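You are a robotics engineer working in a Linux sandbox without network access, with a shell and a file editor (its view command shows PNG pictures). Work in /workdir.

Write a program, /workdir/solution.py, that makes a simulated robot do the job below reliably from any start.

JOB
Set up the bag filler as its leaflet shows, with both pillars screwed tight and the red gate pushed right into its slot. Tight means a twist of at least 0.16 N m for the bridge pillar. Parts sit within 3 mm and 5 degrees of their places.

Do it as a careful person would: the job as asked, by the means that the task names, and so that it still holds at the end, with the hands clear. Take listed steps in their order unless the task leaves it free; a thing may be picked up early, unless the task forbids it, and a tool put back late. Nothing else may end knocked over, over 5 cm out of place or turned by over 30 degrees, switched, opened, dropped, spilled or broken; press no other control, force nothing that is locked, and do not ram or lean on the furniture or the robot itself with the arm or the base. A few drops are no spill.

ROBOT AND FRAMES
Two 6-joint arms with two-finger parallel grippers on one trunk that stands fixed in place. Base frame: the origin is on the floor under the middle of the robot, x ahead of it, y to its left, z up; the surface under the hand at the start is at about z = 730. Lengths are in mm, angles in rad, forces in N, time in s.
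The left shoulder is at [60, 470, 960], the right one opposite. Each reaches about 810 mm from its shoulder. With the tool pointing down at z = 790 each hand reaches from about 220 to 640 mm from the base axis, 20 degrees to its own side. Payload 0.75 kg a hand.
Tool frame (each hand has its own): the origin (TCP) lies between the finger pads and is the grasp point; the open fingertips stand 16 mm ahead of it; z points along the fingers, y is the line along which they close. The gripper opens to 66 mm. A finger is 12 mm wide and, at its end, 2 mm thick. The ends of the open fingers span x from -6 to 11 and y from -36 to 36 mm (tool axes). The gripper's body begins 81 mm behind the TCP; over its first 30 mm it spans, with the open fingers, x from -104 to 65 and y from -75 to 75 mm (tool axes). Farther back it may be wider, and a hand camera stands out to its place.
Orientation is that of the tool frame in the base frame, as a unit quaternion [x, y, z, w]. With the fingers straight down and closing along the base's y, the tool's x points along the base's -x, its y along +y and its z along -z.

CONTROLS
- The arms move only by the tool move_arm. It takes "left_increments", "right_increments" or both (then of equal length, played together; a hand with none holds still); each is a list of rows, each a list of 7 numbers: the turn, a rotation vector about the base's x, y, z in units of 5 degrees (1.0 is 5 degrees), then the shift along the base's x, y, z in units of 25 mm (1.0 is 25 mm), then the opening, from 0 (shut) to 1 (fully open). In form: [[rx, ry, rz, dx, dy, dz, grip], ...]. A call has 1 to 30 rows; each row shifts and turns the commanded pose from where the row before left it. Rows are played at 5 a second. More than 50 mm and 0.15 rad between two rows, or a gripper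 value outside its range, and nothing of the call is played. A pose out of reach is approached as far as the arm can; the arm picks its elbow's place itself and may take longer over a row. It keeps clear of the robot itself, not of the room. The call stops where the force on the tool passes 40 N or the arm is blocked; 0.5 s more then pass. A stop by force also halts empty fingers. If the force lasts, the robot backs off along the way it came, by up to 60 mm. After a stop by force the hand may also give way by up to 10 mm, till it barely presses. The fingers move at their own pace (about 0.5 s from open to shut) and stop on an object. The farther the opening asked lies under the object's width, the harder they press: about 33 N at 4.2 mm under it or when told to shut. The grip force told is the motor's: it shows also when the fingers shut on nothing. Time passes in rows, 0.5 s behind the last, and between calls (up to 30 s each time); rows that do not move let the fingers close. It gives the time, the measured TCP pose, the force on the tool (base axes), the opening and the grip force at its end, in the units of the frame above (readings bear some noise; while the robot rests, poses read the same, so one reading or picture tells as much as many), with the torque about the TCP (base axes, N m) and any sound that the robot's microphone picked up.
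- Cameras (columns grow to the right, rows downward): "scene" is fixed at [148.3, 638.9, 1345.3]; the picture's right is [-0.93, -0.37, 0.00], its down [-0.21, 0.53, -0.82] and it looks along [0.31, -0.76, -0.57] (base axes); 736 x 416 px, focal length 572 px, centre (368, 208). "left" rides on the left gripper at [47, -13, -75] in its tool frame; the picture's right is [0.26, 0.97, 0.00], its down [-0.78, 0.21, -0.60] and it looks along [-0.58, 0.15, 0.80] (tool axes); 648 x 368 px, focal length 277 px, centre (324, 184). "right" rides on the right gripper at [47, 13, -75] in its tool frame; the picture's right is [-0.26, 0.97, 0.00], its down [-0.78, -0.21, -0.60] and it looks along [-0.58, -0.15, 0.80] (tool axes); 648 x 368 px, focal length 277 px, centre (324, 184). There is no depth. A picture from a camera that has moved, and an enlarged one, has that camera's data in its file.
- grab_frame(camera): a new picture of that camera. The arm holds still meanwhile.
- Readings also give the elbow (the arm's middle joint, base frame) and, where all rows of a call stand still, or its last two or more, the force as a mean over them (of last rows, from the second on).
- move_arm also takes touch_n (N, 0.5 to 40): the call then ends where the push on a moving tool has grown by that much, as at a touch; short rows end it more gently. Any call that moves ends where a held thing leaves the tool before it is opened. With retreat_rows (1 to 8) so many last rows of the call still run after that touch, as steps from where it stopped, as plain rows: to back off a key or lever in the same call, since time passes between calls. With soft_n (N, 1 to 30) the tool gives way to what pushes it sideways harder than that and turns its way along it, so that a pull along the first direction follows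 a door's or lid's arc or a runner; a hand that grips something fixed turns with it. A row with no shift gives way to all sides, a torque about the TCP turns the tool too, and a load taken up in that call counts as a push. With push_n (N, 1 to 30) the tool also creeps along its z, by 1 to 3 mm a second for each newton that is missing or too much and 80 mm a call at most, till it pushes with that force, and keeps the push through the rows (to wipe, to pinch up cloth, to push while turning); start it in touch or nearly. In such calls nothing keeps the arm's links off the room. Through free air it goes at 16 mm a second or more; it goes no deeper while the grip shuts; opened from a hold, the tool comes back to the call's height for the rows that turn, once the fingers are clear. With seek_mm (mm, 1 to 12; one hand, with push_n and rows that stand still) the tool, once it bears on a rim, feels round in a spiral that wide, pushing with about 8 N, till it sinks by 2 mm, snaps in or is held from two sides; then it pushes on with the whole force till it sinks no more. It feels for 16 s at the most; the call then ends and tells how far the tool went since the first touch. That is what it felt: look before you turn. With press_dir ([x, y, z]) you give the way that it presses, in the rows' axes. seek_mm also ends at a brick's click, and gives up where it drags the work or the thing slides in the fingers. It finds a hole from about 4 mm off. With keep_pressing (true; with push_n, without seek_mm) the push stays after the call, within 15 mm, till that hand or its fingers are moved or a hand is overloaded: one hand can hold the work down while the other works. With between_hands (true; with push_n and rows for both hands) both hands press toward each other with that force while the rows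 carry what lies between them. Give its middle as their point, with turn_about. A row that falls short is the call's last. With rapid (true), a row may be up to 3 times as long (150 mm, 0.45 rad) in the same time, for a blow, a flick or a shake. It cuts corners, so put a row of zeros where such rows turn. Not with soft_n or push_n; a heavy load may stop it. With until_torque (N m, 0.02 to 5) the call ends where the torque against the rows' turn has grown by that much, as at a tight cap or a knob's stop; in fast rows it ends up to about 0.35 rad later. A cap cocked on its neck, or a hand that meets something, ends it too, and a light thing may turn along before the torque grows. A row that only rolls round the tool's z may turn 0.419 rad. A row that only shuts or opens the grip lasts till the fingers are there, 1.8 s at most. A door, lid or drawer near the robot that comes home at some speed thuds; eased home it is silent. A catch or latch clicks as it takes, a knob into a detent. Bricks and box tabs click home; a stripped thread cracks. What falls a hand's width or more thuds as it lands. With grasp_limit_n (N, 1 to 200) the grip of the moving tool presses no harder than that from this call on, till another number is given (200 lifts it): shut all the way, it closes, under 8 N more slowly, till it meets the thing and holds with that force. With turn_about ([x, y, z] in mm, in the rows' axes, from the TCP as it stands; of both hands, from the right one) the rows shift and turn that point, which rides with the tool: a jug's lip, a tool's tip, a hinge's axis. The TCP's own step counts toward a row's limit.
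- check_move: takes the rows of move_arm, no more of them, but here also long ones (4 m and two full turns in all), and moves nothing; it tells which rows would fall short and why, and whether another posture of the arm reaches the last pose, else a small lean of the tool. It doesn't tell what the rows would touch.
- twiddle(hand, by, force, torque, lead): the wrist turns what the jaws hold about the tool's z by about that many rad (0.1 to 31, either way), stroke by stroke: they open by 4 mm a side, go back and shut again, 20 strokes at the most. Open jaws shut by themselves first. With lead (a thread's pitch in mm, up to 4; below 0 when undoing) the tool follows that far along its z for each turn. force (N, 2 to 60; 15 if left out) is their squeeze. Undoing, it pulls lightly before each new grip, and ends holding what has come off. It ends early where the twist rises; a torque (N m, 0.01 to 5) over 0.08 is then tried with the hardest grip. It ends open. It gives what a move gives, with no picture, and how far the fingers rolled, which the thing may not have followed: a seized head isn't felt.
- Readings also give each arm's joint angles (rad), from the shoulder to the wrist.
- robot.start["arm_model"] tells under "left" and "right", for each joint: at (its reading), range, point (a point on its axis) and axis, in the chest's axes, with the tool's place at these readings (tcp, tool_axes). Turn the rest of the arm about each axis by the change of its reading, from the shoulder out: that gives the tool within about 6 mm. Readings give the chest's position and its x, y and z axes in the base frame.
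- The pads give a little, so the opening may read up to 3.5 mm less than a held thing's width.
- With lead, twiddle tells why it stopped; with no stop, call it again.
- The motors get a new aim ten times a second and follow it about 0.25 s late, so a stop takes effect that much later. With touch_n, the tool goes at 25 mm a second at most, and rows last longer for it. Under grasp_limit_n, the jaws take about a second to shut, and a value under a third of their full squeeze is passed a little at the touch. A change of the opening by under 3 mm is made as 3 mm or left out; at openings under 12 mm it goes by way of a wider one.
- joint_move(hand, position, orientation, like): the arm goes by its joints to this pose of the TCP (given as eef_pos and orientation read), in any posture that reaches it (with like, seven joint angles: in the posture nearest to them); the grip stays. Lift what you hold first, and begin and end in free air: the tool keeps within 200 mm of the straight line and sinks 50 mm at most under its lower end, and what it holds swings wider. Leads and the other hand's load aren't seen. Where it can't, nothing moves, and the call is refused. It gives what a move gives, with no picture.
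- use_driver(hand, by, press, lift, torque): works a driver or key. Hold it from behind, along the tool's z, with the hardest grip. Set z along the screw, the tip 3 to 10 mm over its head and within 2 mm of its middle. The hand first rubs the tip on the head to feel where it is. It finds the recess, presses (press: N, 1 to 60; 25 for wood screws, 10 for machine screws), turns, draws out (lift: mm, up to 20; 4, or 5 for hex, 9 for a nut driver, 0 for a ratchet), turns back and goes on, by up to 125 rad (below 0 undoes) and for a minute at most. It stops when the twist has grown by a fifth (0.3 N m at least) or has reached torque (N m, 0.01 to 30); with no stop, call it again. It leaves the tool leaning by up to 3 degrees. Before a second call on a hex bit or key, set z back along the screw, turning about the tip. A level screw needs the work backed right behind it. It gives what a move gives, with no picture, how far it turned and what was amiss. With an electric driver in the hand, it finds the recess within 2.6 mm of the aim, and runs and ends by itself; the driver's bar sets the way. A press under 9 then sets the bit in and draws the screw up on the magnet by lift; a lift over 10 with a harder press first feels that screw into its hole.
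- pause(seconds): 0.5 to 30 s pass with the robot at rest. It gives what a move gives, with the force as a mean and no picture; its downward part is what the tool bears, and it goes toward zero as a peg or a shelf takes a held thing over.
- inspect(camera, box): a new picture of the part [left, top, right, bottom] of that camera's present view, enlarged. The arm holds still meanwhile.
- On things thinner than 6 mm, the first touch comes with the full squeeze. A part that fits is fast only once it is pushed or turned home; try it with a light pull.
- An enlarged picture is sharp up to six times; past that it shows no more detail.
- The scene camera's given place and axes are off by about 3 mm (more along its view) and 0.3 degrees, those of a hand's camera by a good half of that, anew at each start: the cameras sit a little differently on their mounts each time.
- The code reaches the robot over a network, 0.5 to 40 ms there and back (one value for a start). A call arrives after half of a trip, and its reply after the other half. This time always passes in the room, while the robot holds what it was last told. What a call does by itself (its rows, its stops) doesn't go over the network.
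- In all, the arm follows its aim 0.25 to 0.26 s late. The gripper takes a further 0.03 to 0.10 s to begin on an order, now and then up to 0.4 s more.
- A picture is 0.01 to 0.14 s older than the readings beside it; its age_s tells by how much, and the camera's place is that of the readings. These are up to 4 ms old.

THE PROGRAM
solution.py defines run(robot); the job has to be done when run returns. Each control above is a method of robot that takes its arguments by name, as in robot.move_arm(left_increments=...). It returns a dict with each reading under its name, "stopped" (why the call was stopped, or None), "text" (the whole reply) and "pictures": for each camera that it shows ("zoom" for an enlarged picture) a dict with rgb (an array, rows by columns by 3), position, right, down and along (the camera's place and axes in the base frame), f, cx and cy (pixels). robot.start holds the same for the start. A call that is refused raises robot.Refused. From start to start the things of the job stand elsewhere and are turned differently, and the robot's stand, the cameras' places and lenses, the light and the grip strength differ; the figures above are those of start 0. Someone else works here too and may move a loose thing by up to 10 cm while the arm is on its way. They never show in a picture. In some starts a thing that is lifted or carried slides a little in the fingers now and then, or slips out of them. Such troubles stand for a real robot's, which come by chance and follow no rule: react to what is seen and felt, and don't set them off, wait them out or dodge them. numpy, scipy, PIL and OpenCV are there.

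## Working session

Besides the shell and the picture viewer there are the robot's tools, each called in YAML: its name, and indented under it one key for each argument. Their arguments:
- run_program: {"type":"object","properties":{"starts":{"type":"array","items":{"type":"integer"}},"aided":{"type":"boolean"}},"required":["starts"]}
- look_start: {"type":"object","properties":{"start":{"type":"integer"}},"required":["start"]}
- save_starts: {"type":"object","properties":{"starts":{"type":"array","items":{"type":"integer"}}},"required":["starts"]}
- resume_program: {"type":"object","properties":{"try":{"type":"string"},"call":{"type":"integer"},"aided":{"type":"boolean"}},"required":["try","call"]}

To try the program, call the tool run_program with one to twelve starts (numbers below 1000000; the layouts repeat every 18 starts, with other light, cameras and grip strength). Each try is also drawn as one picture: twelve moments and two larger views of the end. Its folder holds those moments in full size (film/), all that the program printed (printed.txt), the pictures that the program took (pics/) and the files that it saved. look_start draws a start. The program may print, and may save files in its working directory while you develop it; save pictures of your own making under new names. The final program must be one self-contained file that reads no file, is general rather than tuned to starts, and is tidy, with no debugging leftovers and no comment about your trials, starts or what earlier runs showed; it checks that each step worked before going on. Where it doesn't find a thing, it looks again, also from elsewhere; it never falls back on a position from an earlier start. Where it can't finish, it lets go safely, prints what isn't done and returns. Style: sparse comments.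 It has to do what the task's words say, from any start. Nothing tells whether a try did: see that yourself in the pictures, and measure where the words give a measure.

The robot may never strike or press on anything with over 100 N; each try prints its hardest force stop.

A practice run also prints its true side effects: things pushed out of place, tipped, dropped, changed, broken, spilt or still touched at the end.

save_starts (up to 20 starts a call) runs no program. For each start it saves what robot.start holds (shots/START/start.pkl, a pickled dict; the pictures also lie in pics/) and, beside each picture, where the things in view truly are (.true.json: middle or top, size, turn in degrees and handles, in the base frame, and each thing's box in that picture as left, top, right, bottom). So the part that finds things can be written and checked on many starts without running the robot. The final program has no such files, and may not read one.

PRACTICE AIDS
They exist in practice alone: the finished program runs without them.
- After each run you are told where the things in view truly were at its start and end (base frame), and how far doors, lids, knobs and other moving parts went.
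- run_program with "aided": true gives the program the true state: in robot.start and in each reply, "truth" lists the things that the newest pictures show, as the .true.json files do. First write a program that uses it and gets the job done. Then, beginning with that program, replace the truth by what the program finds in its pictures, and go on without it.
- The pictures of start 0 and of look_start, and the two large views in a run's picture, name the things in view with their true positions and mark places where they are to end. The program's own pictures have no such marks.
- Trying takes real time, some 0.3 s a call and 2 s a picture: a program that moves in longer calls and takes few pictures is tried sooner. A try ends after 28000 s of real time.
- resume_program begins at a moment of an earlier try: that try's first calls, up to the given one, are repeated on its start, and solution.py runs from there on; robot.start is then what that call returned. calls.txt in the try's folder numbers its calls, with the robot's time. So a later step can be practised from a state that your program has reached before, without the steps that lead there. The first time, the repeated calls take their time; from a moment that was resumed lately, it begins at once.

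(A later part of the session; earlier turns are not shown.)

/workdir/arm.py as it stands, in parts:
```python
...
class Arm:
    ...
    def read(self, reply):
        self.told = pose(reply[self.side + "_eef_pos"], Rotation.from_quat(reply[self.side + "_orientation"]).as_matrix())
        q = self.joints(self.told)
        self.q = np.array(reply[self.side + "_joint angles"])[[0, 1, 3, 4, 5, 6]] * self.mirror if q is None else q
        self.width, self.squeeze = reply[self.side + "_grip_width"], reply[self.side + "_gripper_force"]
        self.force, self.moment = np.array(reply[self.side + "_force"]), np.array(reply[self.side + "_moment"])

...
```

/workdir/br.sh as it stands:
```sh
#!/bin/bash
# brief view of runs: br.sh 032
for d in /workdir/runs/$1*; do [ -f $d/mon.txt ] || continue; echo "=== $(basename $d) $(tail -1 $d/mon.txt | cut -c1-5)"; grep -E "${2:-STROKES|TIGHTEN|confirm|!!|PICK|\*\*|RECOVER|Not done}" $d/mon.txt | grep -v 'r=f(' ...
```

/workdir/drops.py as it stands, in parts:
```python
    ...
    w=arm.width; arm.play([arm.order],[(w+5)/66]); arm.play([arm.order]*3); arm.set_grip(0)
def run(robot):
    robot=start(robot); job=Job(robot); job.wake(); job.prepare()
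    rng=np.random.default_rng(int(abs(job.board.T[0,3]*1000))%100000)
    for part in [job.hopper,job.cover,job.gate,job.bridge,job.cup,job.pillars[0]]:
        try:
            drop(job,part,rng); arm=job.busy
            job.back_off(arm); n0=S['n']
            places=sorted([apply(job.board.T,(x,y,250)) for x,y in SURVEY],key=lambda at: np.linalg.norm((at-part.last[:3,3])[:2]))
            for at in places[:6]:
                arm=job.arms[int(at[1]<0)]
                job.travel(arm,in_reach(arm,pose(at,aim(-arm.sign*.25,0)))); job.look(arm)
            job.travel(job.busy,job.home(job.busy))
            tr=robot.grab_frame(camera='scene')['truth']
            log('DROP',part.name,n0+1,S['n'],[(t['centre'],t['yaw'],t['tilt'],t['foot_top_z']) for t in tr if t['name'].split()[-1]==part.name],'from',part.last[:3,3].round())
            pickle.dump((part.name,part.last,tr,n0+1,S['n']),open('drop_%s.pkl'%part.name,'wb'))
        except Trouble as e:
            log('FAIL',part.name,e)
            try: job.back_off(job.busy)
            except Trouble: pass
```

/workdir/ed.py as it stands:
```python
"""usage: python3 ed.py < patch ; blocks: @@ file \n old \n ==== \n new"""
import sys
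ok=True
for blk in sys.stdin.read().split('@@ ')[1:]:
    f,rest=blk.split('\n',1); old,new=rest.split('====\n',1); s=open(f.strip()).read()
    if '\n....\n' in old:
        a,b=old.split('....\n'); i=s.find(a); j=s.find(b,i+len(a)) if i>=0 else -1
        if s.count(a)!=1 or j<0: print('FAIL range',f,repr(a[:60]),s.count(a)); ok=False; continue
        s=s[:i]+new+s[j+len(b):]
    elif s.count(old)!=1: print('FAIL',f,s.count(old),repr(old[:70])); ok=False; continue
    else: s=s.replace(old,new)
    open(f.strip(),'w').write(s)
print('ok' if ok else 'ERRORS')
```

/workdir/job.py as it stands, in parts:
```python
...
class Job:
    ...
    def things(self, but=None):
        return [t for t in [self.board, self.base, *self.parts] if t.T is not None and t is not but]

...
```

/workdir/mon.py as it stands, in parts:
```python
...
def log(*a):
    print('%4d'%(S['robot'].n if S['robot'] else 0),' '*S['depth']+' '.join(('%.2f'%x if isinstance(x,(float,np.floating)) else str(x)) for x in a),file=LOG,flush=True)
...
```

run_program:
  starts: [0,1,2,3,6,7,9,16]
  aided: true

```text
start 0: the program crashed; ended at 87 s after 57 calls; force stops 0; side effects: none; picture: runs/060_start0/film.png
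truly, at the start (base frame, mm): catch cup middle [342.0, 103.0, 758.0], turned 18.0 degrees; hopper bridge middle [320.0, -50.0, 760.0], turned -90.0 degrees; slide gate middle [356.0, 178.0, 763.0], turned -90.0 degrees; button hopper middle [490.0, -240.0, 782.0], turned -90.0 degrees; hopper cover middle [329.0, -230.0, 754.0], turned -117.0 degrees; bridge pillar middle [500.0, 165.0, 788.0], turned -90.0 degrees; bridge pillar middle [500.0, 105.0, 788.0], turned -90.0 degrees; filler base middle [460.0, -50.0, 753.0], turned -90.0 degrees; filler board middle [400.0, -50.0, 744.0], turned -90.0 degrees; bag filler leaflet middle [686.0, -122.0, 863.0], turned -89.0 degrees
truly, at the end (base frame, mm): catch cup middle [342.0, 103.0, 758.0], turned 18.0 degrees; hopper bridge middle [320.0, -50.0, 760.0], turned -90.0 degrees; slide gate middle [356.0, 178.0, 763.0], turned -90.0 degrees; button hopper middle [436.0, -223.0, 778.0], turned -109.0 degrees; hopper cover middle [329.0, -230.0, 754.0], turned -117.0 degrees; bridge pillar middle [500.0, 105.0, 788.0], turned -90.0 degrees; filler board middle [400.0, -50.0, 744.0], turned -90.0 degrees; filler base middle [460.0, -50.0, 753.0], turned -90.0 degrees; bag filler leaflet middle [686.0, -122.0, 863.0], turned -89.0 degrees
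Traceback (most recent call last):
  File "solution.py", line 15, in run
    drop(job,part,rng); arm=job.busy
    ~~~~^^^^^^^^^^^^^^
  File "solution.py", line 6, in drop
    job.grasp(part,stages); arm=job.busy
    ~~~~~~~~~^^^^^^^^^^^^^
  File "/workdir/mon.py", line 17, in g
    try: r=f(*a,**k)
           ~^^^^^^^^
  File "/workdir/job.py", line 315, in grasp
    self.notice_moves(self.watch(arm, part, 6))
    ~~~~~~~~~~~~~~~~~^^^^^^^^^^^^^^^^^^^^^^^^^^
  File "/workdir/mon.py", line 17, in g
    try: r=f(*a,**k)
           ~^^^^^^^^
  File "/workdir/job.py", line 276, in notice_moves
    if len(outline(*view, part, self.things())["uv"]) > 30:
           ~~~~~~~^^^^^^^^^^^^^^^^^^^^^^^^^^^^
  File "/workdir/vis.py", line 204, in outline
    rel = inv(cam) @ thing.T
          ~~~~~~~~~^~~~~~~~~
ValueError: matmul: Input operand 1 does not have enough dimensions (has 0, gufunc core with signature (n?,k),(k,m?)->(n?,m?) requires 1)

start 1: the program crashed; ended at 87 s after 55 calls; force stops 0; side effects: none; picture: runs/060_start1/film.png
truly, at the start (base frame, mm): catch cup middle [401.0, 70.0, 758.0], turned -46.0 degrees; hopper bridge middle [362.0, -74.0, 759.0], turned -4.0 degrees; slide gate middle [406.0, 178.0, 763.0], turned -90.0 degrees; button hopper middle [540.0, -240.0, 782.0], turned -90.0 degrees; hopper cover middle [358.0, -227.0, 754.0], turned 60.0 degrees; bridge pillar middle [550.0, 165.0, 788.0], turned -90.0 degrees; bridge pillar middle [550.0, 105.0, 788.0], turned -90.0 degrees; filler board middle [450.0, -50.0, 744.0], turned -90.0 degrees; filler base middle [510.0, -50.0, 753.0], turned -90.0 degrees
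truly, at the end (base frame, mm): catch cup middle [401.0, 70.0, 758.0], turned -46.0 degrees; hopper bridge middle [362.0, -74.0, 759.0], turned -4.0 degrees; slide gate middle [405.0, 178.0, 763.0], turned -90.0 degrees; button hopper middle [609.0, -254.0, 764.0], turned -83.0 degrees; hopper cover middle [358.0, -227.0, 754.0], turned 60.0 degrees; bridge pillar middle [550.0, 165.0, 788.0], turned -90.0 degrees; bridge pillar middle [550.0, 105.0, 788.0], turned -90.0 degrees; filler board middle [450.0, -50.0, 744.0], turned -90.0 degrees; filler base middle [510.0, -50.0, 753.0], turned -90.0 degrees
Traceback (most recent call last):
  File "solution.py", line 15, in run
    drop(job,part,rng); arm=job.busy
    ~~~~^^^^^^^^^^^^^^
  File "solution.py", line 6, in drop
    job.grasp(part,stages); arm=job.busy
    ~~~~~~~~~^^^^^^^^^^^^^
  File "/workdir/mon.py", line 17, in g
    try: r=f(*a,**k)
           ~^^^^^^^^
  File "/workdir/job.py", line 315, in grasp
    self.notice_moves(self.watch(arm, part, 6))
    ~~~~~~~~~~~~~~~~~^^^^^^^^^^^^^^^^^^^^^^^^^^
  File "/workdir/mon.py", line 17, in g
    try: r=f(*a,**k)
           ~^^^^^^^^
  File "/workdir/job.py", line 276, in notice_moves
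    if len(outline(*view, part, self.things())["uv"]) > 30:
           ~~~~~~~^^^^^^^^^^^^^^^^^^^^^^^^^^^^
  File "/workdir/vis.py", line 204, in outline
    rel = inv(cam) @ thing.T
          ~~~~~~~~~^~~~~~~~~
ValueError: matmul: Input operand 1 does not have enough dimensions (has 0, gufunc core with signature (n?,k),(k,m?)->(n?,m?) requires 1)

start 2: the program crashed; ended at 83 s after 54 calls; force stops 0; side effects: none; picture: runs/060_start2/film.png
truly, at the start (base frame, mm): catch cup middle [370.0, 53.0, 758.0], turned -90.0 degrees; hopper bridge middle [297.0, 6.0, 758.0], turned -94.0 degrees; slide gate middle [355.0, 128.0, 763.0], turned -90.0 degrees; button hopper middle [490.0, -290.0, 782.0], turned -90.0 degrees; hopper cover middle [283.0, -206.0, 754.0], turned -161.0 degrees; bridge pillar middle [500.0, 115.0, 788.0], turned -90.0 degrees; bridge pillar middle [500.0, 55.0, 788.0], turned -90.0 degrees; filler board middle [400.0, -100.0, 744.0], turned -90.0 degrees; filler base middle [460.0, -100.0, 753.0], turned -90.0 degrees; bag filler leaflet middle [695.0, -14.0, 863.0], turned -93.0 degrees
truly, at the end (base frame, mm): catch cup middle [370.0, 53.0, 758.0], turned -90.0 degrees; hopper bridge middle [297.0, 6.0, 758.0], turned -94.0 degrees; slide gate middle [355.0, 128.0, 763.0], turned -90.0 degrees; button hopper middle [558.0, -254.0, 764.0], turned -114.0 degrees; hopper cover middle [283.0, -206.0, 754.0], turned -161.0 degrees; bridge pillar middle [500.0, 115.0, 788.0], turned -90.0 degrees; bridge pillar middle [500.0, 55.0, 788.0], turned -90.0 degrees; filler board middle [400.0, -100.0, 744.0], turned -90.0 degrees; filler base middle [460.0, -100.0, 753.0], turned -90.0 degrees
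Traceback (most recent call last):
  File "solution.py", line 15, in run
    drop(job,part,rng); arm=job.busy
    ~~~~^^^^^^^^^^^^^^
  File "solution.py", line 6, in drop
    job.grasp(part,stages); arm=job.busy
    ~~~~~~~~~^^^^^^^^^^^^^
  File "/workdir/mon.py", line 17, in g
    try: r=f(*a,**k)
           ~^^^^^^^^
  File "/workdir/job.py", line 315, in grasp
    self.notice_moves(self.watch(arm, part, 6))
    ~~~~~~~~~~~~~~~~~^^^^^^^^^^^^^^^^^^^^^^^^^^
  File "/workdir/mon.py", line 17, in g
    try: r=f(*a,**k)
           ~^^^^^^^^
  File "/workdir/job.py", line 276, in notice_moves
    if len(outline(*view, part, self.things())["uv"]) > 30:
           ~~~~~~~^^^^^^^^^^^^^^^^^^^^^^^^^^^^
  File "/workdir/vis.py", line 204, in outline
    rel = inv(cam) @ thing.T
          ~~~~~~~~~^~~~~~~~~
ValueError: matmul: Input operand 1 does not have enough dimensions (has 0, gufunc core with signature (n?,k),(k,m?)->(n?,m?) requires 1)

start 3: the program crashed; ended at 97 s after 65 calls; force stops 0; side effects: none; picture: runs/060_start3/film.png
truly, at the start (base frame, mm): catch cup middle [370.0, 153.0, 758.0], turned -90.0 degrees; hopper bridge middle [320.0, 0.0, 760.0], turned -90.0 degrees; slide gate middle [356.0, 228.0, 763.0], turned -90.0 degrees; button hopper middle [490.0, -190.0, 782.0], turned -90.0 degrees; hopper cover middle [350.0, -190.0, 754.0], turned -90.0 degrees; bridge pillar middle [500.0, 215.0, 788.0], turned -90.0 degrees; bridge pillar middle [500.0, 155.0, 788.0], turned -90.0 degrees; filler board middle [400.0, 0.0, 744.0], turned -90.0 degrees; filler base middle [460.0, 0.0, 753.0], turned -90.0 degrees; bag filler leaflet middle [696.0, 85.0, 863.0], turned -85.0 degrees
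truly, at the end (base frame, mm): catch cup middle [370.0, 153.0, 758.0], turned -90.0 degrees; hopper bridge middle [320.0, 0.0, 760.0], turned -90.0 degrees; slide gate middle [356.0, 228.0, 763.0], turned -90.0 degrees; button hopper middle [628.0, -223.0, 765.0], turned -118.0 degrees; hopper cover middle [350.0, -190.0, 754.0], turned -90.0 degrees; bridge pillar middle [500.0, 155.0, 788.0], turned -90.0 degrees; filler board middle [400.0, 0.0, 744.0], turned -90.0 degrees; filler base middle [460.0, 0.0, 753.0], turned -90.0 degrees; bag filler leaflet middle [696.0, 85.0, 863.0], turned -85.0 degrees
Traceback (most recent call last):
  File "solution.py", line 15, in run
    drop(job,part,rng); arm=job.busy
    ~~~~^^^^^^^^^^^^^^
  File "solution.py", line 6, in drop
    job.grasp(part,stages); arm=job.busy
    ~~~~~~~~~^^^^^^^^^^^^^
  File "/workdir/mon.py", line 17, in g
    try: r=f(*a,**k)
           ~^^^^^^^^
  File "/workdir/job.py", line 315, in grasp
    self.notice_moves(self.watch(arm, part, 6))
    ~~~~~~~~~~~~~~~~~^^^^^^^^^^^^^^^^^^^^^^^^^^
  File "/workdir/mon.py", line 17, in g
    try: r=f(*a,**k)
           ~^^^^^^^^
  File "/workdir/job.py", line 276, in notice_moves
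    if len(outline(*view, part, self.things())["uv"]) > 30:
           ~~~~~~~^^^^^^^^^^^^^^^^^^^^^^^^^^^^
  File "/workdir/vis.py", line 204, in outline
    rel = inv(cam) @ thing.T
          ~~~~~~~~~^~~~~~~~~
ValueError: matmul: Input operand 1 does not have enough dimensions (has 0, gufunc core with signature (n?,k),(k,m?)->(n?,m?) requires 1)

start 6: the program crashed; ended at 85 s after 58 calls; force stops 0; side effects: none; picture: runs/060_start6/film.png
truly, at the start (base frame, mm): catch cup middle [478.0, 44.0, 758.0], turned -121.0 degrees; hopper bridge middle [370.0, -100.0, 760.0], turned -90.0 degrees; slide gate middle [406.0, 128.0, 763.0], turned -90.0 degrees; button hopper middle [540.0, -290.0, 782.0], turned -90.0 degrees; hopper cover middle [400.0, -273.0, 754.0], turned 113.0 degrees; bridge pillar middle [550.0, 115.0, 788.0], turned -90.0 degrees; bridge pillar middle [550.0, 55.0, 788.0], turned -90.0 degrees; filler board middle [450.0, -100.0, 744.0], turned -90.0 degrees; filler base middle [510.0, -100.0, 753.0], turned -90.0 degrees
truly, at the end (base frame, mm): catch cup middle [478.0, 44.0, 758.0], turned -121.0 degrees; hopper bridge middle [370.0, -100.0, 760.0], turned -90.0 degrees; slide gate middle [406.0, 128.0, 763.0], turned -90.0 degrees; button hopper middle [540.0, -239.0, 778.0], turned -12.0 degrees; hopper cover middle [400.0, -273.0, 754.0], turned 113.0 degrees; bridge pillar middle [550.0, 115.0, 788.0], turned -90.0 degrees; bridge pillar middle [550.0, 55.0, 788.0], turned -90.0 degrees; filler board middle [450.0, -100.0, 744.0], turned -90.0 degrees; filler base middle [510.0, -100.0, 753.0], turned -90.0 degrees; bag filler leaflet middle [751.0, -40.0, 863.0], turned -93.0 degrees
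Traceback (most recent call last):
  File "solution.py", line 15, in run
    drop(job,part,rng); arm=job.busy
    ~~~~^^^^^^^^^^^^^^
  File "solution.py", line 6, in drop
    job.grasp(part,stages); arm=job.busy
    ~~~~~~~~~^^^^^^^^^^^^^
  File "/workdir/mon.py", line 17, in g
    try: r=f(*a,**k)
           ~^^^^^^^^
  File "/workdir/job.py", line 315, in grasp
    self.notice_moves(self.watch(arm, part, 6))
    ~~~~~~~~~~~~~~~~~^^^^^^^^^^^^^^^^^^^^^^^^^^
  File "/workdir/mon.py", line 17, in g
    try: r=f(*a,**k)
           ~^^^^^^^^
  File "/workdir/job.py", line 276, in notice_moves
    if len(outline(*view, part, self.things())["uv"]) > 30:
           ~~~~~~~^^^^^^^^^^^^^^^^^^^^^^^^^^^^
  File "/workdir/vis.py", line 204, in outline
    rel = inv(cam) @ thing.T
          ~~~~~~~~~^~~~~~~~~
ValueError: matmul: Input operand 1 does not have enough dimensions (has 0, gufunc core with signature (n?,k),(k,m?)->(n?,m?) requires 1)

start 7: the program crashed; ended at 82 s after 54 calls; force stops 0; side effects: none; picture: runs/060_start7/film.png
truly, at the start (base frame, mm): catch cup middle [422.0, -5.0, 758.0], turned -90.0 degrees; hopper bridge middle [320.0, -150.0, 760.0], turned -90.0 degrees; slide gate middle [356.0, 78.0, 763.0], turned -90.0 degrees; button hopper middle [490.0, -340.0, 782.0], turned -90.0 degrees; hopper cover middle [337.0, -355.0, 754.0], turned -49.0 degrees; bridge pillar middle [500.0, 65.0, 788.0], turned -90.0 degrees; bridge pillar middle [500.0, 5.0, 788.0], turned -90.0 degrees; filler base middle [460.0, -150.0, 753.0], turned -90.0 degrees; filler board middle [400.0, -150.0, 744.0], turned -90.0 degrees; bag filler leaflet middle [700.0, -56.0, 863.0], turned -96.0 degrees
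truly, at the end (base frame, mm): catch cup middle [422.0, -5.0, 758.0], turned -91.0 degrees; hopper bridge middle [320.0, -150.0, 760.0], turned -90.0 degrees; slide gate middle [355.0, 78.0, 763.0], turned -90.0 degrees; button hopper middle [497.0, -347.0, 794.0], turned -93.0 degrees; hopper cover middle [337.0, -355.0, 754.0], turned -49.0 degrees; bridge pillar middle [500.0, 65.0, 788.0], turned -90.0 degrees; bridge pillar middle [500.0, 5.0, 788.0], turned -90.0 degrees; filler board middle [400.0, -150.0, 744.0], turned -90.0 degrees; filler base middle [460.0, -150.0, 753.0], turned -90.0 degrees
Traceback (most recent call last):
  File "solution.py", line 15, in run
    drop(job,part,rng); arm=job.busy
    ~~~~^^^^^^^^^^^^^^
  File "solution.py", line 6, in drop
    job.grasp(part,stages); arm=job.busy
    ~~~~~~~~~^^^^^^^^^^^^^
  File "/workdir/mon.py", line 17, in g
    try: r=f(*a,**k)
           ~^^^^^^^^
  File "/workdir/job.py", line 315, in grasp
    self.notice_moves(self.watch(arm, part, 6))
    ~~~~~~~~~~~~~~~~~^^^^^^^^^^^^^^^^^^^^^^^^^^
  File "/workdir/mon.py", line 17, in g
    try: r=f(*a,**k)
           ~^^^^^^^^
  File "/workdir/job.py", line 276, in notice_moves
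    if len(outline(*view, part, self.things())["uv"]) > 30:
           ~~~~~~~^^^^^^^^^^^^^^^^^^^^^^^^^^^^
  File "/workdir/vis.py", line 204, in outline
    rel = inv(cam) @ thing.T
          ~~~~~~~~~^~~~~~~~~
ValueError: matmul: Input operand 1 does not have enough dimensions (has 0, gufunc core with signature (n?,k),(k,m?)->(n?,m?) requires 1)

start 9: the program crashed; ended at 82 s after 54 calls; force stops 0; side effects: none; picture: runs/060_start9/film.png
truly, at the start (base frame, mm): catch cup middle [370.0, 53.0, 758.0], turned -90.0 degrees; hopper bridge middle [320.0, -100.0, 760.0], turned -90.0 degrees; slide gate middle [356.0, 128.0, 763.0], turned -90.0 degrees; button hopper middle [490.0, -290.0, 782.0], turned -90.0 degrees; hopper cover middle [364.0, -270.0, 754.0], turned 94.0 degrees; bridge pillar middle [500.0, 115.0, 788.0], turned -90.0 degrees; bridge pillar middle [500.0, 55.0, 788.0], turned -90.0 degrees; filler board middle [400.0, -100.0, 744.0], turned -90.0 degrees; filler base middle [460.0, -100.0, 753.0], turned -90.0 degrees
truly, at the end (base frame, mm): catch cup middle [370.0, 53.0, 758.0], turned -90.0 degrees; hopper bridge middle [320.0, -100.0, 760.0], turned -90.0 degrees; slide gate middle [356.0, 128.0, 763.0], turned -90.0 degrees; button hopper middle [513.0, -275.0, 784.0], turned -69.0 degrees; hopper cover middle [364.0, -270.0, 754.0], turned 94.0 degrees; bridge pillar middle [500.0, 115.0, 788.0], turned -90.0 degrees; bridge pillar middle [500.0, 55.0, 788.0], turned -90.0 degrees; filler board middle [400.0, -100.0, 744.0], turned -90.0 degrees; filler base middle [460.0, -100.0, 753.0], turned -90.0 degrees; bag filler leaflet middle [687.0, -124.0, 863.0], turned -89.0 degrees
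Traceback (most recent call last):
  File "solution.py", line 15, in run
    drop(job,part,rng); arm=job.busy
    ~~~~^^^^^^^^^^^^^^
  File "solution.py", line 6, in drop
    job.grasp(part,stages); arm=job.busy
    ~~~~~~~~~^^^^^^^^^^^^^
  File "/workdir/mon.py", line 17, in g
    try: r=f(*a,**k)
           ~^^^^^^^^
  File "/workdir/job.py", line 315, in grasp
    self.notice_moves(self.watch(arm, part, 6))
    ~~~~~~~~~~~~~~~~~^^^^^^^^^^^^^^^^^^^^^^^^^^
  File "/workdir/mon.py", line 17, in g
    try: r=f(*a,**k)
           ~^^^^^^^^
  File "/workdir/job.py", line 276, in notice_moves
    if len(outline(*view, part, self.things())["uv"]) > 30:
           ~~~~~~~^^^^^^^^^^^^^^^^^^^^^^^^^^^^
  File "/workdir/vis.py", line 204, in outline
    rel = inv(cam) @ thing.T
          ~~~~~~~~~^~~~~~~~~
ValueError: matmul: Input operand 1 does not have enough dimensions (has 0, gufunc core with signature (n?,k),(k,m?)->(n?,m?) requires 1)

start 16: the program crashed; ended at 81 s after 54 calls; force stops 0; side effects: none; picture: runs/060_start16/film.png
truly, at the start (base frame, mm): catch cup middle [420.0, 3.0, 758.0], turned -90.0 degrees; hopper bridge middle [373.0, -129.0, 760.0], turned 62.0 degrees; slide gate middle [406.0, 78.0, 763.0], turned -90.0 degrees; button hopper middle [540.0, -340.0, 782.0], turned -90.0 degrees; hopper cover middle [329.0, -283.0, 754.0], turned 90.0 degrees; bridge pillar middle [550.0, 65.0, 788.0], turned -90.0 degrees; bridge pillar middle [550.0, 5.0, 788.0], turned -90.0 degrees; filler board middle [450.0, -150.0, 744.0], turned -90.0 degrees; filler base middle [510.0, -150.0, 753.0], turned -90.0 degrees; bag filler leaflet middle [739.0, -247.0, 863.0], turned -91.0 degrees
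truly, at the end (base frame, mm): catch cup middle [420.0, 3.0, 758.0], turned -90.0 degrees; hopper bridge middle [373.0, -129.0, 760.0], turned 61.0 degrees; slide gate middle [405.0, 78.0, 763.0], turned -90.0 degrees; button hopper middle [526.0, -291.0, 779.0], turned -137.0 degrees; hopper cover middle [329.0, -283.0, 754.0], turned 90.0 degrees; bridge pillar middle [550.0, 65.0, 788.0], turned -90.0 degrees; bridge pillar middle [550.0, 5.0, 788.0], turned -90.0 degrees; filler board middle [450.0, -150.0, 744.0], turned -90.0 degrees; filler base middle [510.0, -150.0, 753.0], turned -90.0 degrees; bag filler leaflet middle [739.0, -247.0, 863.0], turned -91.0 degrees
Traceback (most recent call last):
  File "solution.py", line 15, in run
    drop(job,part,rng); arm=job.busy
    ~~~~^^^^^^^^^^^^^^
  File "solution.py", line 6, in drop
    job.grasp(part,stages); arm=job.busy
    ~~~~~~~~~^^^^^^^^^^^^^
  File "/workdir/mon.py", line 17, in g
    try: r=f(*a,**k)
           ~^^^^^^^^
  File "/workdir/job.py", line 315, in grasp
    self.notice_moves(self.watch(arm, part, 6))
    ~~~~~~~~~~~~~~~~~^^^^^^^^^^^^^^^^^^^^^^^^^^
  File "/workdir/mon.py", line 17, in g
    try: r=f(*a,**k)
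           ~^^^^^^^^
  File "/workdir/job.py", line 276, in notice_moves
    if len(outline(*view, part, self.things())["uv"]) > 30:
           ~~~~~~~^^^^^^^^^^^^^^^^^^^^^^^^^^^^
  File "/workdir/vis.py", line 204, in outline
    rel = inv(cam) @ thing.T
          ~~~~~~~~~^~~~~~~~~
ValueError: matmul: Input operand 1 does not have enough dimensions (has 0, gufunc core with signature (n?,k),(k,m?)->(n?,m?) requires 1)
```

```bash
cd /workdir && python3 ed.py <<'E'
@@ job.py
        return [part for part in self.parts if part not in self.mounted and part is not self.busy.held]
====
        return [part for part in self.things(self.busy.held) if part in self.parts and part not in self.mounted]
E
python3 - <<'E'
s=open('drops.py').read()
s=s.replace("def run(robot):\n","def run(robot):\n    try: main(robot)\n    except: log(traceback.format_exc())\ndef main(robot):\n")
open('drops.py','w').write(s)
E
cp drops.py solution.py; ./br.sh 060 DROP | grep DROP
```

```text
ok
 55 DROP hopper 11 16 [([436.0, -223.0, 778.0], -109.0, 82, [723.0, 833.0])] from [ 488. -239. 809.]
 53 DROP hopper 11 16 [([609.0, -254.0, 764.0], -83.0, 71, [696.0, 831.0])] from [ 546. -242. 805.]
 52 DROP hopper 11 16 [([526.0, -291.0, 779.0], -137.0, 85, [726.0, 831.0])] from [ 547. -346. 807.]
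 52 DROP hopper 11 16 [([558.0, -254.0, 764.0], -114.0, 71, [697.0, 831.0])] from [ 487. -291. 801.]
 61 DROP hopper 11 16 [([628.0, -223.0, 765.0], -118.0, 180, [730.0, 800.0])] from [ 472. -191. 803.]
 56 DROP hopper 11 16 [([540.0, -239.0, 778.0], -12.0, 82, [719.0, 838.0])] from [ 530. -295. 820.]
 52 DROP hopper 11 16 [([497.0, -347.0, 794.0], -93.0, 0, [759.0, 829.0])] from [ 506. -349. 810.]
 52 DROP hopper 11 16 [([513.0, -275.0, 784.0], -69.0, 64, [717.0, 852.0])] from [ 479. -291. 795.]
```

run_program:
  starts: [0,1,2,3,6,7,9,16]
  aided: true

```text
start 0: the program ran to its end; ended at 343 s after 245 calls; force stops 0; side effects: none; picture: runs/061_start0/film.png
truly, at the start (base frame, mm): catch cup middle [342.0, 103.0, 758.0], turned 18.0 degrees; hopper bridge middle [320.0, -50.0, 760.0], turned -90.0 degrees; slide gate middle [356.0, 178.0, 763.0], turned -90.0 degrees; button hopper middle [490.0, -240.0, 782.0], turned -90.0 degrees; hopper cover middle [329.0, -230.0, 754.0], turned -117.0 degrees; bridge pillar middle [500.0, 165.0, 788.0], turned -90.0 degrees; bridge pillar middle [500.0, 105.0, 788.0], turned -90.0 degrees; filler base middle [460.0, -50.0, 753.0], turned -90.0 degrees; filler board middle [400.0, -50.0, 744.0], turned -90.0 degrees; bag filler leaflet middle [686.0, -122.0, 863.0], turned -89.0 degrees
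truly, at the end (base frame, mm): catch cup middle [341.0, 108.0, 758.0], turned 14.0 degrees; hopper bridge middle [316.0, -47.0, 760.0], turned -90.0 degrees; slide gate middle [350.0, 182.0, 763.0], turned -90.0 degrees; button hopper middle [469.0, -224.0, 784.0], turned -108.0 degrees; hopper cover middle [339.0, -222.0, 754.0], turned -117.0 degrees; bridge pillar middle [500.0, 165.0, 788.0], turned -90.0 degrees; bridge pillar middle [500.0, 105.0, 788.0], turned -90.0 degrees

start 1: the program ran to its end; ended at 357 s after 254 calls; force stops 0; side effects: none; picture: runs/061_start1/film.png
truly, at the start (base frame, mm): catch cup middle [401.0, 70.0, 758.0], turned -46.0 degrees; hopper bridge middle [362.0, -74.0, 759.0], turned -4.0 degrees; slide gate middle [406.0, 178.0, 763.0], turned -90.0 degrees; button hopper middle [540.0, -240.0, 782.0], turned -90.0 degrees; hopper cover middle [358.0, -227.0, 754.0], turned 60.0 degrees; bridge pillar middle [550.0, 165.0, 788.0], turned -90.0 degrees; bridge pillar middle [550.0, 105.0, 788.0], turned -90.0 degrees; filler board middle [450.0, -50.0, 744.0], turned -90.0 degrees; filler base middle [510.0, -50.0, 753.0], turned -90.0 degrees
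truly, at the end (base frame, mm): catch cup middle [395.0, 68.0, 758.0], turned -46.0 degrees; hopper bridge middle [367.0, -71.0, 759.0], turned -4.0 degrees; slide gate middle [412.0, 173.0, 763.0], turned -90.0 degrees; button hopper middle [525.0, -188.0, 778.0], turned -138.0 degrees; hopper cover middle [358.0, -228.0, 754.0], turned 59.0 degrees; bridge pillar middle [606.0, 178.0, 753.0], turned -36.0 degrees; bridge pillar middle [550.0, 105.0, 788.0], turned -90.0 degrees

start 2: the program ran to its end; ended at 125 s after 93 calls; force stops 0; side effects: none; picture: runs/061_start2/film.png
truly, at the start (base frame, mm): catch cup middle [370.0, 53.0, 758.0], turned -90.0 degrees; hopper bridge middle [297.0, 6.0, 758.0], turned -94.0 degrees; slide gate middle [355.0, 128.0, 763.0], turned -90.0 degrees; button hopper middle [490.0, -290.0, 782.0], turned -90.0 degrees; hopper cover middle [283.0, -206.0, 754.0], turned -161.0 degrees; bridge pillar middle [500.0, 115.0, 788.0], turned -90.0 degrees; bridge pillar middle [500.0, 55.0, 788.0], turned -90.0 degrees; filler board middle [400.0, -100.0, 744.0], turned -90.0 degrees; filler base middle [460.0, -100.0, 753.0], turned -90.0 degrees; bag filler leaflet middle [695.0, -14.0, 863.0], turned -93.0 degrees
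truly, at the end (base frame, mm): catch cup middle [370.0, 53.0, 758.0], turned -90.0 degrees; hopper bridge middle [297.0, 6.0, 758.0], turned -94.0 degrees; slide gate middle [355.0, 128.0, 763.0], turned -90.0 degrees; button hopper middle [557.0, -274.0, 764.0], turned -88.0 degrees; hopper cover middle [282.0, -210.0, 754.0], turned -160.0 degrees; bridge pillar middle [500.0, 115.0, 788.0], turned -90.0 degrees; bridge pillar middle [500.0, 55.0, 788.0], turned -90.0 degrees; filler board middle [400.0, -100.0, 744.0], turned -90.0 degrees; filler base middle [460.0, -100.0, 753.0], turned -90.0 degrees

start 3: the program ran to its end; ended at 339 s after 232 calls; force stops 0; side effects: none; picture: runs/061_start3/film.png
truly, at the start (base frame, mm): catch cup middle [370.0, 153.0, 758.0], turned -90.0 degrees; hopper bridge middle [320.0, 0.0, 760.0], turned -90.0 degrees; slide gate middle [356.0, 228.0, 763.0], turned -90.0 degrees; button hopper middle [490.0, -190.0, 782.0], turned -90.0 degrees; hopper cover middle [350.0, -190.0, 754.0], turned -90.0 degrees; bridge pillar middle [500.0, 215.0, 788.0], turned -90.0 degrees; bridge pillar middle [500.0, 155.0, 788.0], turned -90.0 degrees; filler board middle [400.0, 0.0, 744.0], turned -90.0 degrees; filler base middle [460.0, 0.0, 753.0], turned -90.0 degrees; bag filler leaflet middle [696.0, 85.0, 863.0], turned -85.0 degrees
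truly, at the end (base frame, mm): catch cup middle [376.0, 159.0, 758.0], turned -89.0 degrees; hopper bridge middle [320.0, 7.0, 760.0], turned -91.0 degrees; slide gate middle [364.0, 231.0, 763.0], turned -90.0 degrees; button hopper middle [560.0, -179.0, 764.0], turned -90.0 degrees; hopper cover middle [350.0, -185.0, 754.0], turned -90.0 degrees; bridge pillar middle [500.0, 215.0, 788.0], turned -90.0 degrees; bridge pillar middle [500.0, 157.0, 788.0], turned -113.0 degrees

start 6: the program ran to its end; ended at 300 s after 226 calls; force stops 0; side effects: filler pillar1 is still touched; picture: runs/061_start6/film.png
truly, at the start (base frame, mm): catch cup middle [478.0, 44.0, 758.0], turned -121.0 degrees; hopper bridge middle [370.0, -100.0, 760.0], turned -90.0 degrees; slide gate middle [406.0, 128.0, 763.0], turned -90.0 degrees; button hopper middle [540.0, -290.0, 782.0], turned -90.0 degrees; hopper cover middle [400.0, -273.0, 754.0], turned 113.0 degrees; bridge pillar middle [550.0, 115.0, 788.0], turned -90.0 degrees; bridge pillar middle [550.0, 55.0, 788.0], turned -90.0 degrees; filler board middle [450.0, -100.0, 744.0], turned -90.0 degrees; filler base middle [510.0, -100.0, 753.0], turned -90.0 degrees
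truly, at the end (base frame, mm): catch cup middle [475.0, 34.0, 758.0], turned -127.0 degrees; hopper bridge middle [366.0, -108.0, 760.0], turned -89.0 degrees; slide gate middle [410.0, 126.0, 763.0], turned -90.0 degrees; button hopper middle [555.0, -238.0, 778.0], turned -20.0 degrees; hopper cover middle [396.0, -275.0, 754.0], turned 113.0 degrees; bridge pillar middle [550.0, 115.0, 788.0], turned -90.0 degrees; bridge pillar middle [549.0, 58.0, 840.0], turned -89.0 degrees; filler base middle [510.0, -100.0, 753.0], turned -90.0 degrees; bag filler leaflet middle [751.0, -40.0, 863.0], turned -93.0 degrees; filler board middle [450.0, -100.0, 744.0], turned -90.0 degrees

start 7: the program ran to its end; ended at 331 s after 228 calls; force stops 0; side effects: filler pillar1 is still touched; picture: runs/061_start7/film.png
truly, at the start (base frame, mm): catch cup middle [422.0, -5.0, 758.0], turned -90.0 degrees; hopper bridge middle [320.0, -150.0, 760.0], turned -90.0 degrees; slide gate middle [356.0, 78.0, 763.0], turned -90.0 degrees; button hopper middle [490.0, -340.0, 782.0], turned -90.0 degrees; hopper cover middle [337.0, -355.0, 754.0], turned -49.0 degrees; bridge pillar middle [500.0, 65.0, 788.0], turned -90.0 degrees; bridge pillar middle [500.0, 5.0, 788.0], turned -90.0 degrees; filler base middle [460.0, -150.0, 753.0], turned -90.0 degrees; filler board middle [400.0, -150.0, 744.0], turned -90.0 degrees; bag filler leaflet middle [700.0, -56.0, 863.0], turned -96.0 degrees
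truly, at the end (base frame, mm): catch cup middle [424.0, -12.0, 758.0], turned -88.0 degrees; hopper bridge middle [320.0, -150.0, 760.0], turned -90.0 degrees; slide gate middle [350.0, 83.0, 763.0], turned -89.0 degrees; button hopper middle [497.0, -348.0, 794.0], turned -93.0 degrees; bridge pillar middle [500.0, 65.0, 788.0], turned -90.0 degrees; bridge pillar middle [496.0, -5.0, 840.0], turned -90.0 degrees; filler base middle [460.0, -150.0, 753.0], turned -90.0 degrees; bag filler leaflet middle [700.0, -56.0, 863.0], turned -96.0 degrees; filler board middle [400.0, -150.0, 744.0], turned -90.0 degrees

start 9: the program ran to its end; ended at 326 s after 246 calls; force stops 0; side effects: none; picture: runs/061_start9/film.png
truly, at the start (base frame, mm): catch cup middle [370.0, 53.0, 758.0], turned -90.0 degrees; hopper bridge middle [320.0, -100.0, 760.0], turned -90.0 degrees; slide gate middle [356.0, 128.0, 763.0], turned -90.0 degrees; button hopper middle [490.0, -290.0, 782.0], turned -90.0 degrees; hopper cover middle [364.0, -270.0, 754.0], turned 94.0 degrees; bridge pillar middle [500.0, 115.0, 788.0], turned -90.0 degrees; bridge pillar middle [500.0, 55.0, 788.0], turned -90.0 degrees; filler board middle [400.0, -100.0, 744.0], turned -90.0 degrees; filler base middle [460.0, -100.0, 753.0], turned -90.0 degrees
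truly, at the end (base frame, mm): catch cup middle [366.0, 60.0, 758.0], turned -88.0 degrees; hopper bridge middle [319.0, -102.0, 760.0], turned -90.0 degrees; slide gate middle [356.0, 125.0, 763.0], turned -89.0 degrees; button hopper middle [554.0, -262.0, 773.0], turned -67.0 degrees; hopper cover middle [364.0, -281.0, 754.0], turned 94.0 degrees; bridge pillar middle [444.0, 109.0, 758.0], turned -65.0 degrees; bridge pillar middle [500.0, 55.0, 788.0], turned -90.0 degrees; filler board middle [400.0, -100.0, 744.0], turned -90.0 degrees; filler base middle [460.0, -100.0, 753.0], turned -90.0 degrees

start 16: the program ran to its end; ended at 355 s after 237 calls; force stops 0; side effects: none; picture: runs/061_start16/film.png
truly, at the start (base frame, mm): catch cup middle [420.0, 3.0, 758.0], turned -90.0 degrees; hopper bridge middle [373.0, -129.0, 760.0], turned 62.0 degrees; slide gate middle [406.0, 78.0, 763.0], turned -90.0 degrees; button hopper middle [540.0, -340.0, 782.0], turned -90.0 degrees; hopper cover middle [329.0, -283.0, 754.0], turned 90.0 degrees; bridge pillar middle [550.0, 65.0, 788.0], turned -90.0 degrees; bridge pillar middle [550.0, 5.0, 788.0], turned -90.0 degrees; filler board middle [450.0, -150.0, 744.0], turned -90.0 degrees; filler base middle [510.0, -150.0, 753.0], turned -90.0 degrees; bag filler leaflet middle [739.0, -247.0, 863.0], turned -91.0 degrees
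truly, at the end (base frame, mm): catch cup middle [407.0, -2.0, 758.0], turned -94.0 degrees; hopper bridge middle [372.0, -131.0, 760.0], turned 62.0 degrees; slide gate middle [405.0, 74.0, 763.0], turned -90.0 degrees; button hopper middle [481.0, -317.0, 778.0], turned -115.0 degrees; hopper cover middle [329.0, -284.0, 754.0], turned 91.0 degrees; bridge pillar middle [883.0, 335.0, 742.0], turned 47.0 degrees; bridge pillar middle [550.0, 5.0, 788.0], turned -90.0 degrees; filler board middle [450.0, -150.0, 744.0], turned -90.0 degrees; filler base middle [510.0, -150.0, 753.0], turned -90.0 degrees
```

```bash
cd /workdir; ./br.sh 061 'DROP|FAIL|Error' 190 | sed 's/\.0//g'
```

```text
=== 061_start0  245 
 53 DROP hopper 11 16 [([469, -224, 784], -108, 63, [716, 852])] from [ 492. -239. 813.]
 87 DROP cover 21 26 [([339, -222, 754], -117, 0, [739, 769])] from [ 335. -218. 808.]
 129 DROP gate 31 36 [([350, 182, 763], -90, 0, [751, 775])] from [346. 185. 801.]
 168 DROP bridge 41 46 [([316, -47, 760], -90, 0, [741, 779])] from [319. -41. 810.]
 211 DROP cup 51 56 [([341, 108, 758], 14, 0, [739, 777])] from [337. 112. 796.]
 245 DROP pillar 61 66 [([500, 165, 788], -90, 0, [739, 838]), ([500, 105, 788], -90, 0, [739, 838])] from [497. 167. 793.]
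=== 061_start1  254 
 55 DROP hopper 11 16 [([525, -188, 778], -137, 82, [727, 830])] from [ 547. -240. 800.]
 93 DROP cover 21 26 [([358, -228, 754], 59, 0, [739, 769])] from [ 367. -226. 791.]
 130 DROP gate 31 36 [([412, 173, 763], -90, 0, [751, 775])] from [423. 174. 815.]
 173 DROP bridge 41 46 [([367, -71, 759], -4, 3, [738, 780])] from [377. -65. 792.]
 216 DROP cup 51 56 [([395, 68, 758], -46, 0, [739, 777])] from [405. 71. 805.]
 254 DROP pillar 61 66 [([606, 178, 753], -36, 112, [721, 785]), ([550, 105, 788], -90, 0, [739, 838])] from [556. 165. 791.]
=== 061_start16  237 
 53 DROP hopper 11 16 [([481, -317, 778], -115, 83, [724, 831])] from [ 546. -346. 807.]
 88 DROP cover 21 26 [([329, -284, 754], 91, 0, [739, 769])] from [ 331. -289. 793.]
 126 DROP gate 31 36 [([405, 74, 763], -90, 0, [751, 775])] from [409. 68. 803.]
 160 DROP bridge 41 46 [([372, -131, 760], 62, 0, [741, 779])] from [ 384. -119. 812.]
 198 DROP cup 51 56 [([407, -2, 758], -94, 0, [739, 777])] from [413. -5. 804.]
 237 DROP pillar 61 66 [([883, 335, 742], 47, 90, [725, 759]), ([550, 5, 788], -90, 0, [739, 838])] from [550. 65. 790.]
=== 061_start2 
 54 DROP hopper 11 16 [([557, -274, 764], -88, 70, [704, 824])] from [ 484. -293. 802.]
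 93 DROP cover 21 26 [([282, -210, 754], -160, 0, [739, 769])] from [ 282. -214. 797.]
TypeError: object of type 'NoneType' has no len()
=== 061_start3  232 
 52 DROP hopper 11 16 [([560, -179, 764], -90, 70, [704, 824])] from [ 472. -193. 804.]
 90 DROP cover 21 26 [([350, -185, 754], -90, 0, [739, 769])] from [ 347. -187. 805.]
 124 DROP gate 31 36 [([364, 231, 763], -90, 20, [739, 787])] from [369. 228. 819.]
 162 DROP bridge 41 46 [([320, 7, 760], -91, 0, [741, 779])] from [324. 8. 806.]
 197 DROP cup 51 56 [([376, 159, 758], -89, 0, [739, 777])] from [375. 156. 789.]
 232 DROP pillar 61 66 [([500, 215, 788], -90, 0, [739, 838]), ([500, 157, 788], -113, 0, [739, 838])] from [498. 147. 791.]
=== 061_start6 
 58 DROP hopper 11 16 [([555, -238, 778], -20, 82, [719, 838])] from [ 526. -291. 809.]
 96 DROP cover 21 26 [([396, -275, 754], 113, 0, [739, 769])] from [ 382. -270. 795.]
 131 DROP gate 31 36 [([410, 126, 763], -90, 0, [751, 775])] from [400. 129. 818.]
 168 DROP bridge 41 46 [([366, -108, 760], -89, 0, [741, 779])] from [ 358. -104. 785.]
 206 DROP cup 51 56 [([475, 34, 758], -127, 0, [739, 777])] from [465. 37. 803.]
TypeError: 'NoneType' object is not subscriptable
=== 061_start7 
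 56 DROP hopper 11 16 [([497, -348, 794], -93, 0, [759, 829])] from [ 505. -348. 811.]
 89 DROP cover 21 26 [([333, -354, 754], -49, 0, [739, 769])] from [ 336. -356. 792.]
 125 DROP gate 31 36 [([350, 83, 763], -89, 0, [751, 775])] from [356. 83. 806.]
 161 DROP bridge 41 46 [([320, -150, 760], -90, 0, [741, 779])] from [ 333. -151. 790.]
 201 DROP cup 51 56 [([424, -12, 758], -88, 0, [739, 777])] from [430. -14. 798.]
TypeError: 'NoneType' object is not subscriptable
=== 061_start9  246 
 57 DROP hopper 11 16 [([554, -262, 773], -67, 87, [716, 829])] from [ 480. -290. 796.]
 97 DROP cover 21 26 [([364, -281, 754], 94, 0, [739, 769])] from [ 361. -277. 787.]
 134 DROP gate 31 36 [([356, 125, 763], -89, 0, [751, 775])] from [356. 128. 814.]
 175 DROP bridge 41 46 [([319, -102, 760], -90, 0, [741, 779])] from [323. -94. 791.]
 211 DROP cup 51 56 [([366, 60, 758], -88, 0, [739, 777])] from [366. 68. 787.]
 246 DROP pillar 61 66 [([444, 109, 758], -65, 103, [732, 784]), ([500, 55, 788], -90, 0, [739, 838])] from [511. 121. 793.]
```

```bash
cd /workdir && ls && wc -l vis.py arm.py plan.py job.py build.py && cat build.py
```

```text
__pycache__
arm.py
bm.py
br.sh
build.py
cont.sh
dev.py
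drops.py
ed.py
exp.py
f1.py
f2.py
f3.py
f4.py
fitgeo.py
full.py
g1.py
g2.py
g3.py
g4.py
geo.py
gr.sh
gt.sh
h1.py
h2.py
h3.py
j1.py
j2.py
j3.py
j4.py
j5.py
j6.py
j7.py
job.py
jq.py
k1.py
k2.py
k3.py
k4.py
kin.py
last.sh
lk.py
mon.py
mon.txt
mont.py
mv.py
nb.py
p1.py
p2.py
par.json
pics
plan.py
q1.py
q2.py
runs
s1.py
shots
solution.py
start0
t1.py
t2.py
t3.py
t4.py
t5.py
t6.py
t7.py
tmp
tr.sh
vis.py
zs.py
  477 vis.py
  262 arm.py
  191 plan.py
  711 job.py
   21 build.py
 1662 total
"""Joins the modules into one self-contained file."""
import re,sys
HEAD='''"""Sets up the bag filler: pillars, cup, bridge, gate, hopper and cover, in the leaflet's order.

Each hand camera is matched against edge models of the board and the parts. That tells where the parts are, and where
the hand truly is, which the joint readings give only roughly.
"""
from collections import namedtuple
from contextlib import suppress
from functools import lru_cache

import cv2
import numpy as np
from scipy.linalg import block_diag
from scipy.spatial.transform import Rotation
'''
out=HEAD
for f,title in (('vis.py','Geometry and vision'),('arm.py','The arms'),('plan.py','Planning'),('job.py','The job')):
    body=re.sub(r'^(from|import) .*\n','',open(f).read(),flags=re.M).strip('\n')
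    out+=('\n' if f=='vis.py' else '\n\n')+'# %s\n\n'%title+body+'\n'
open(sys.argv[1] if len(sys.argv)>1 else 'solution.py','w').write(out)
```

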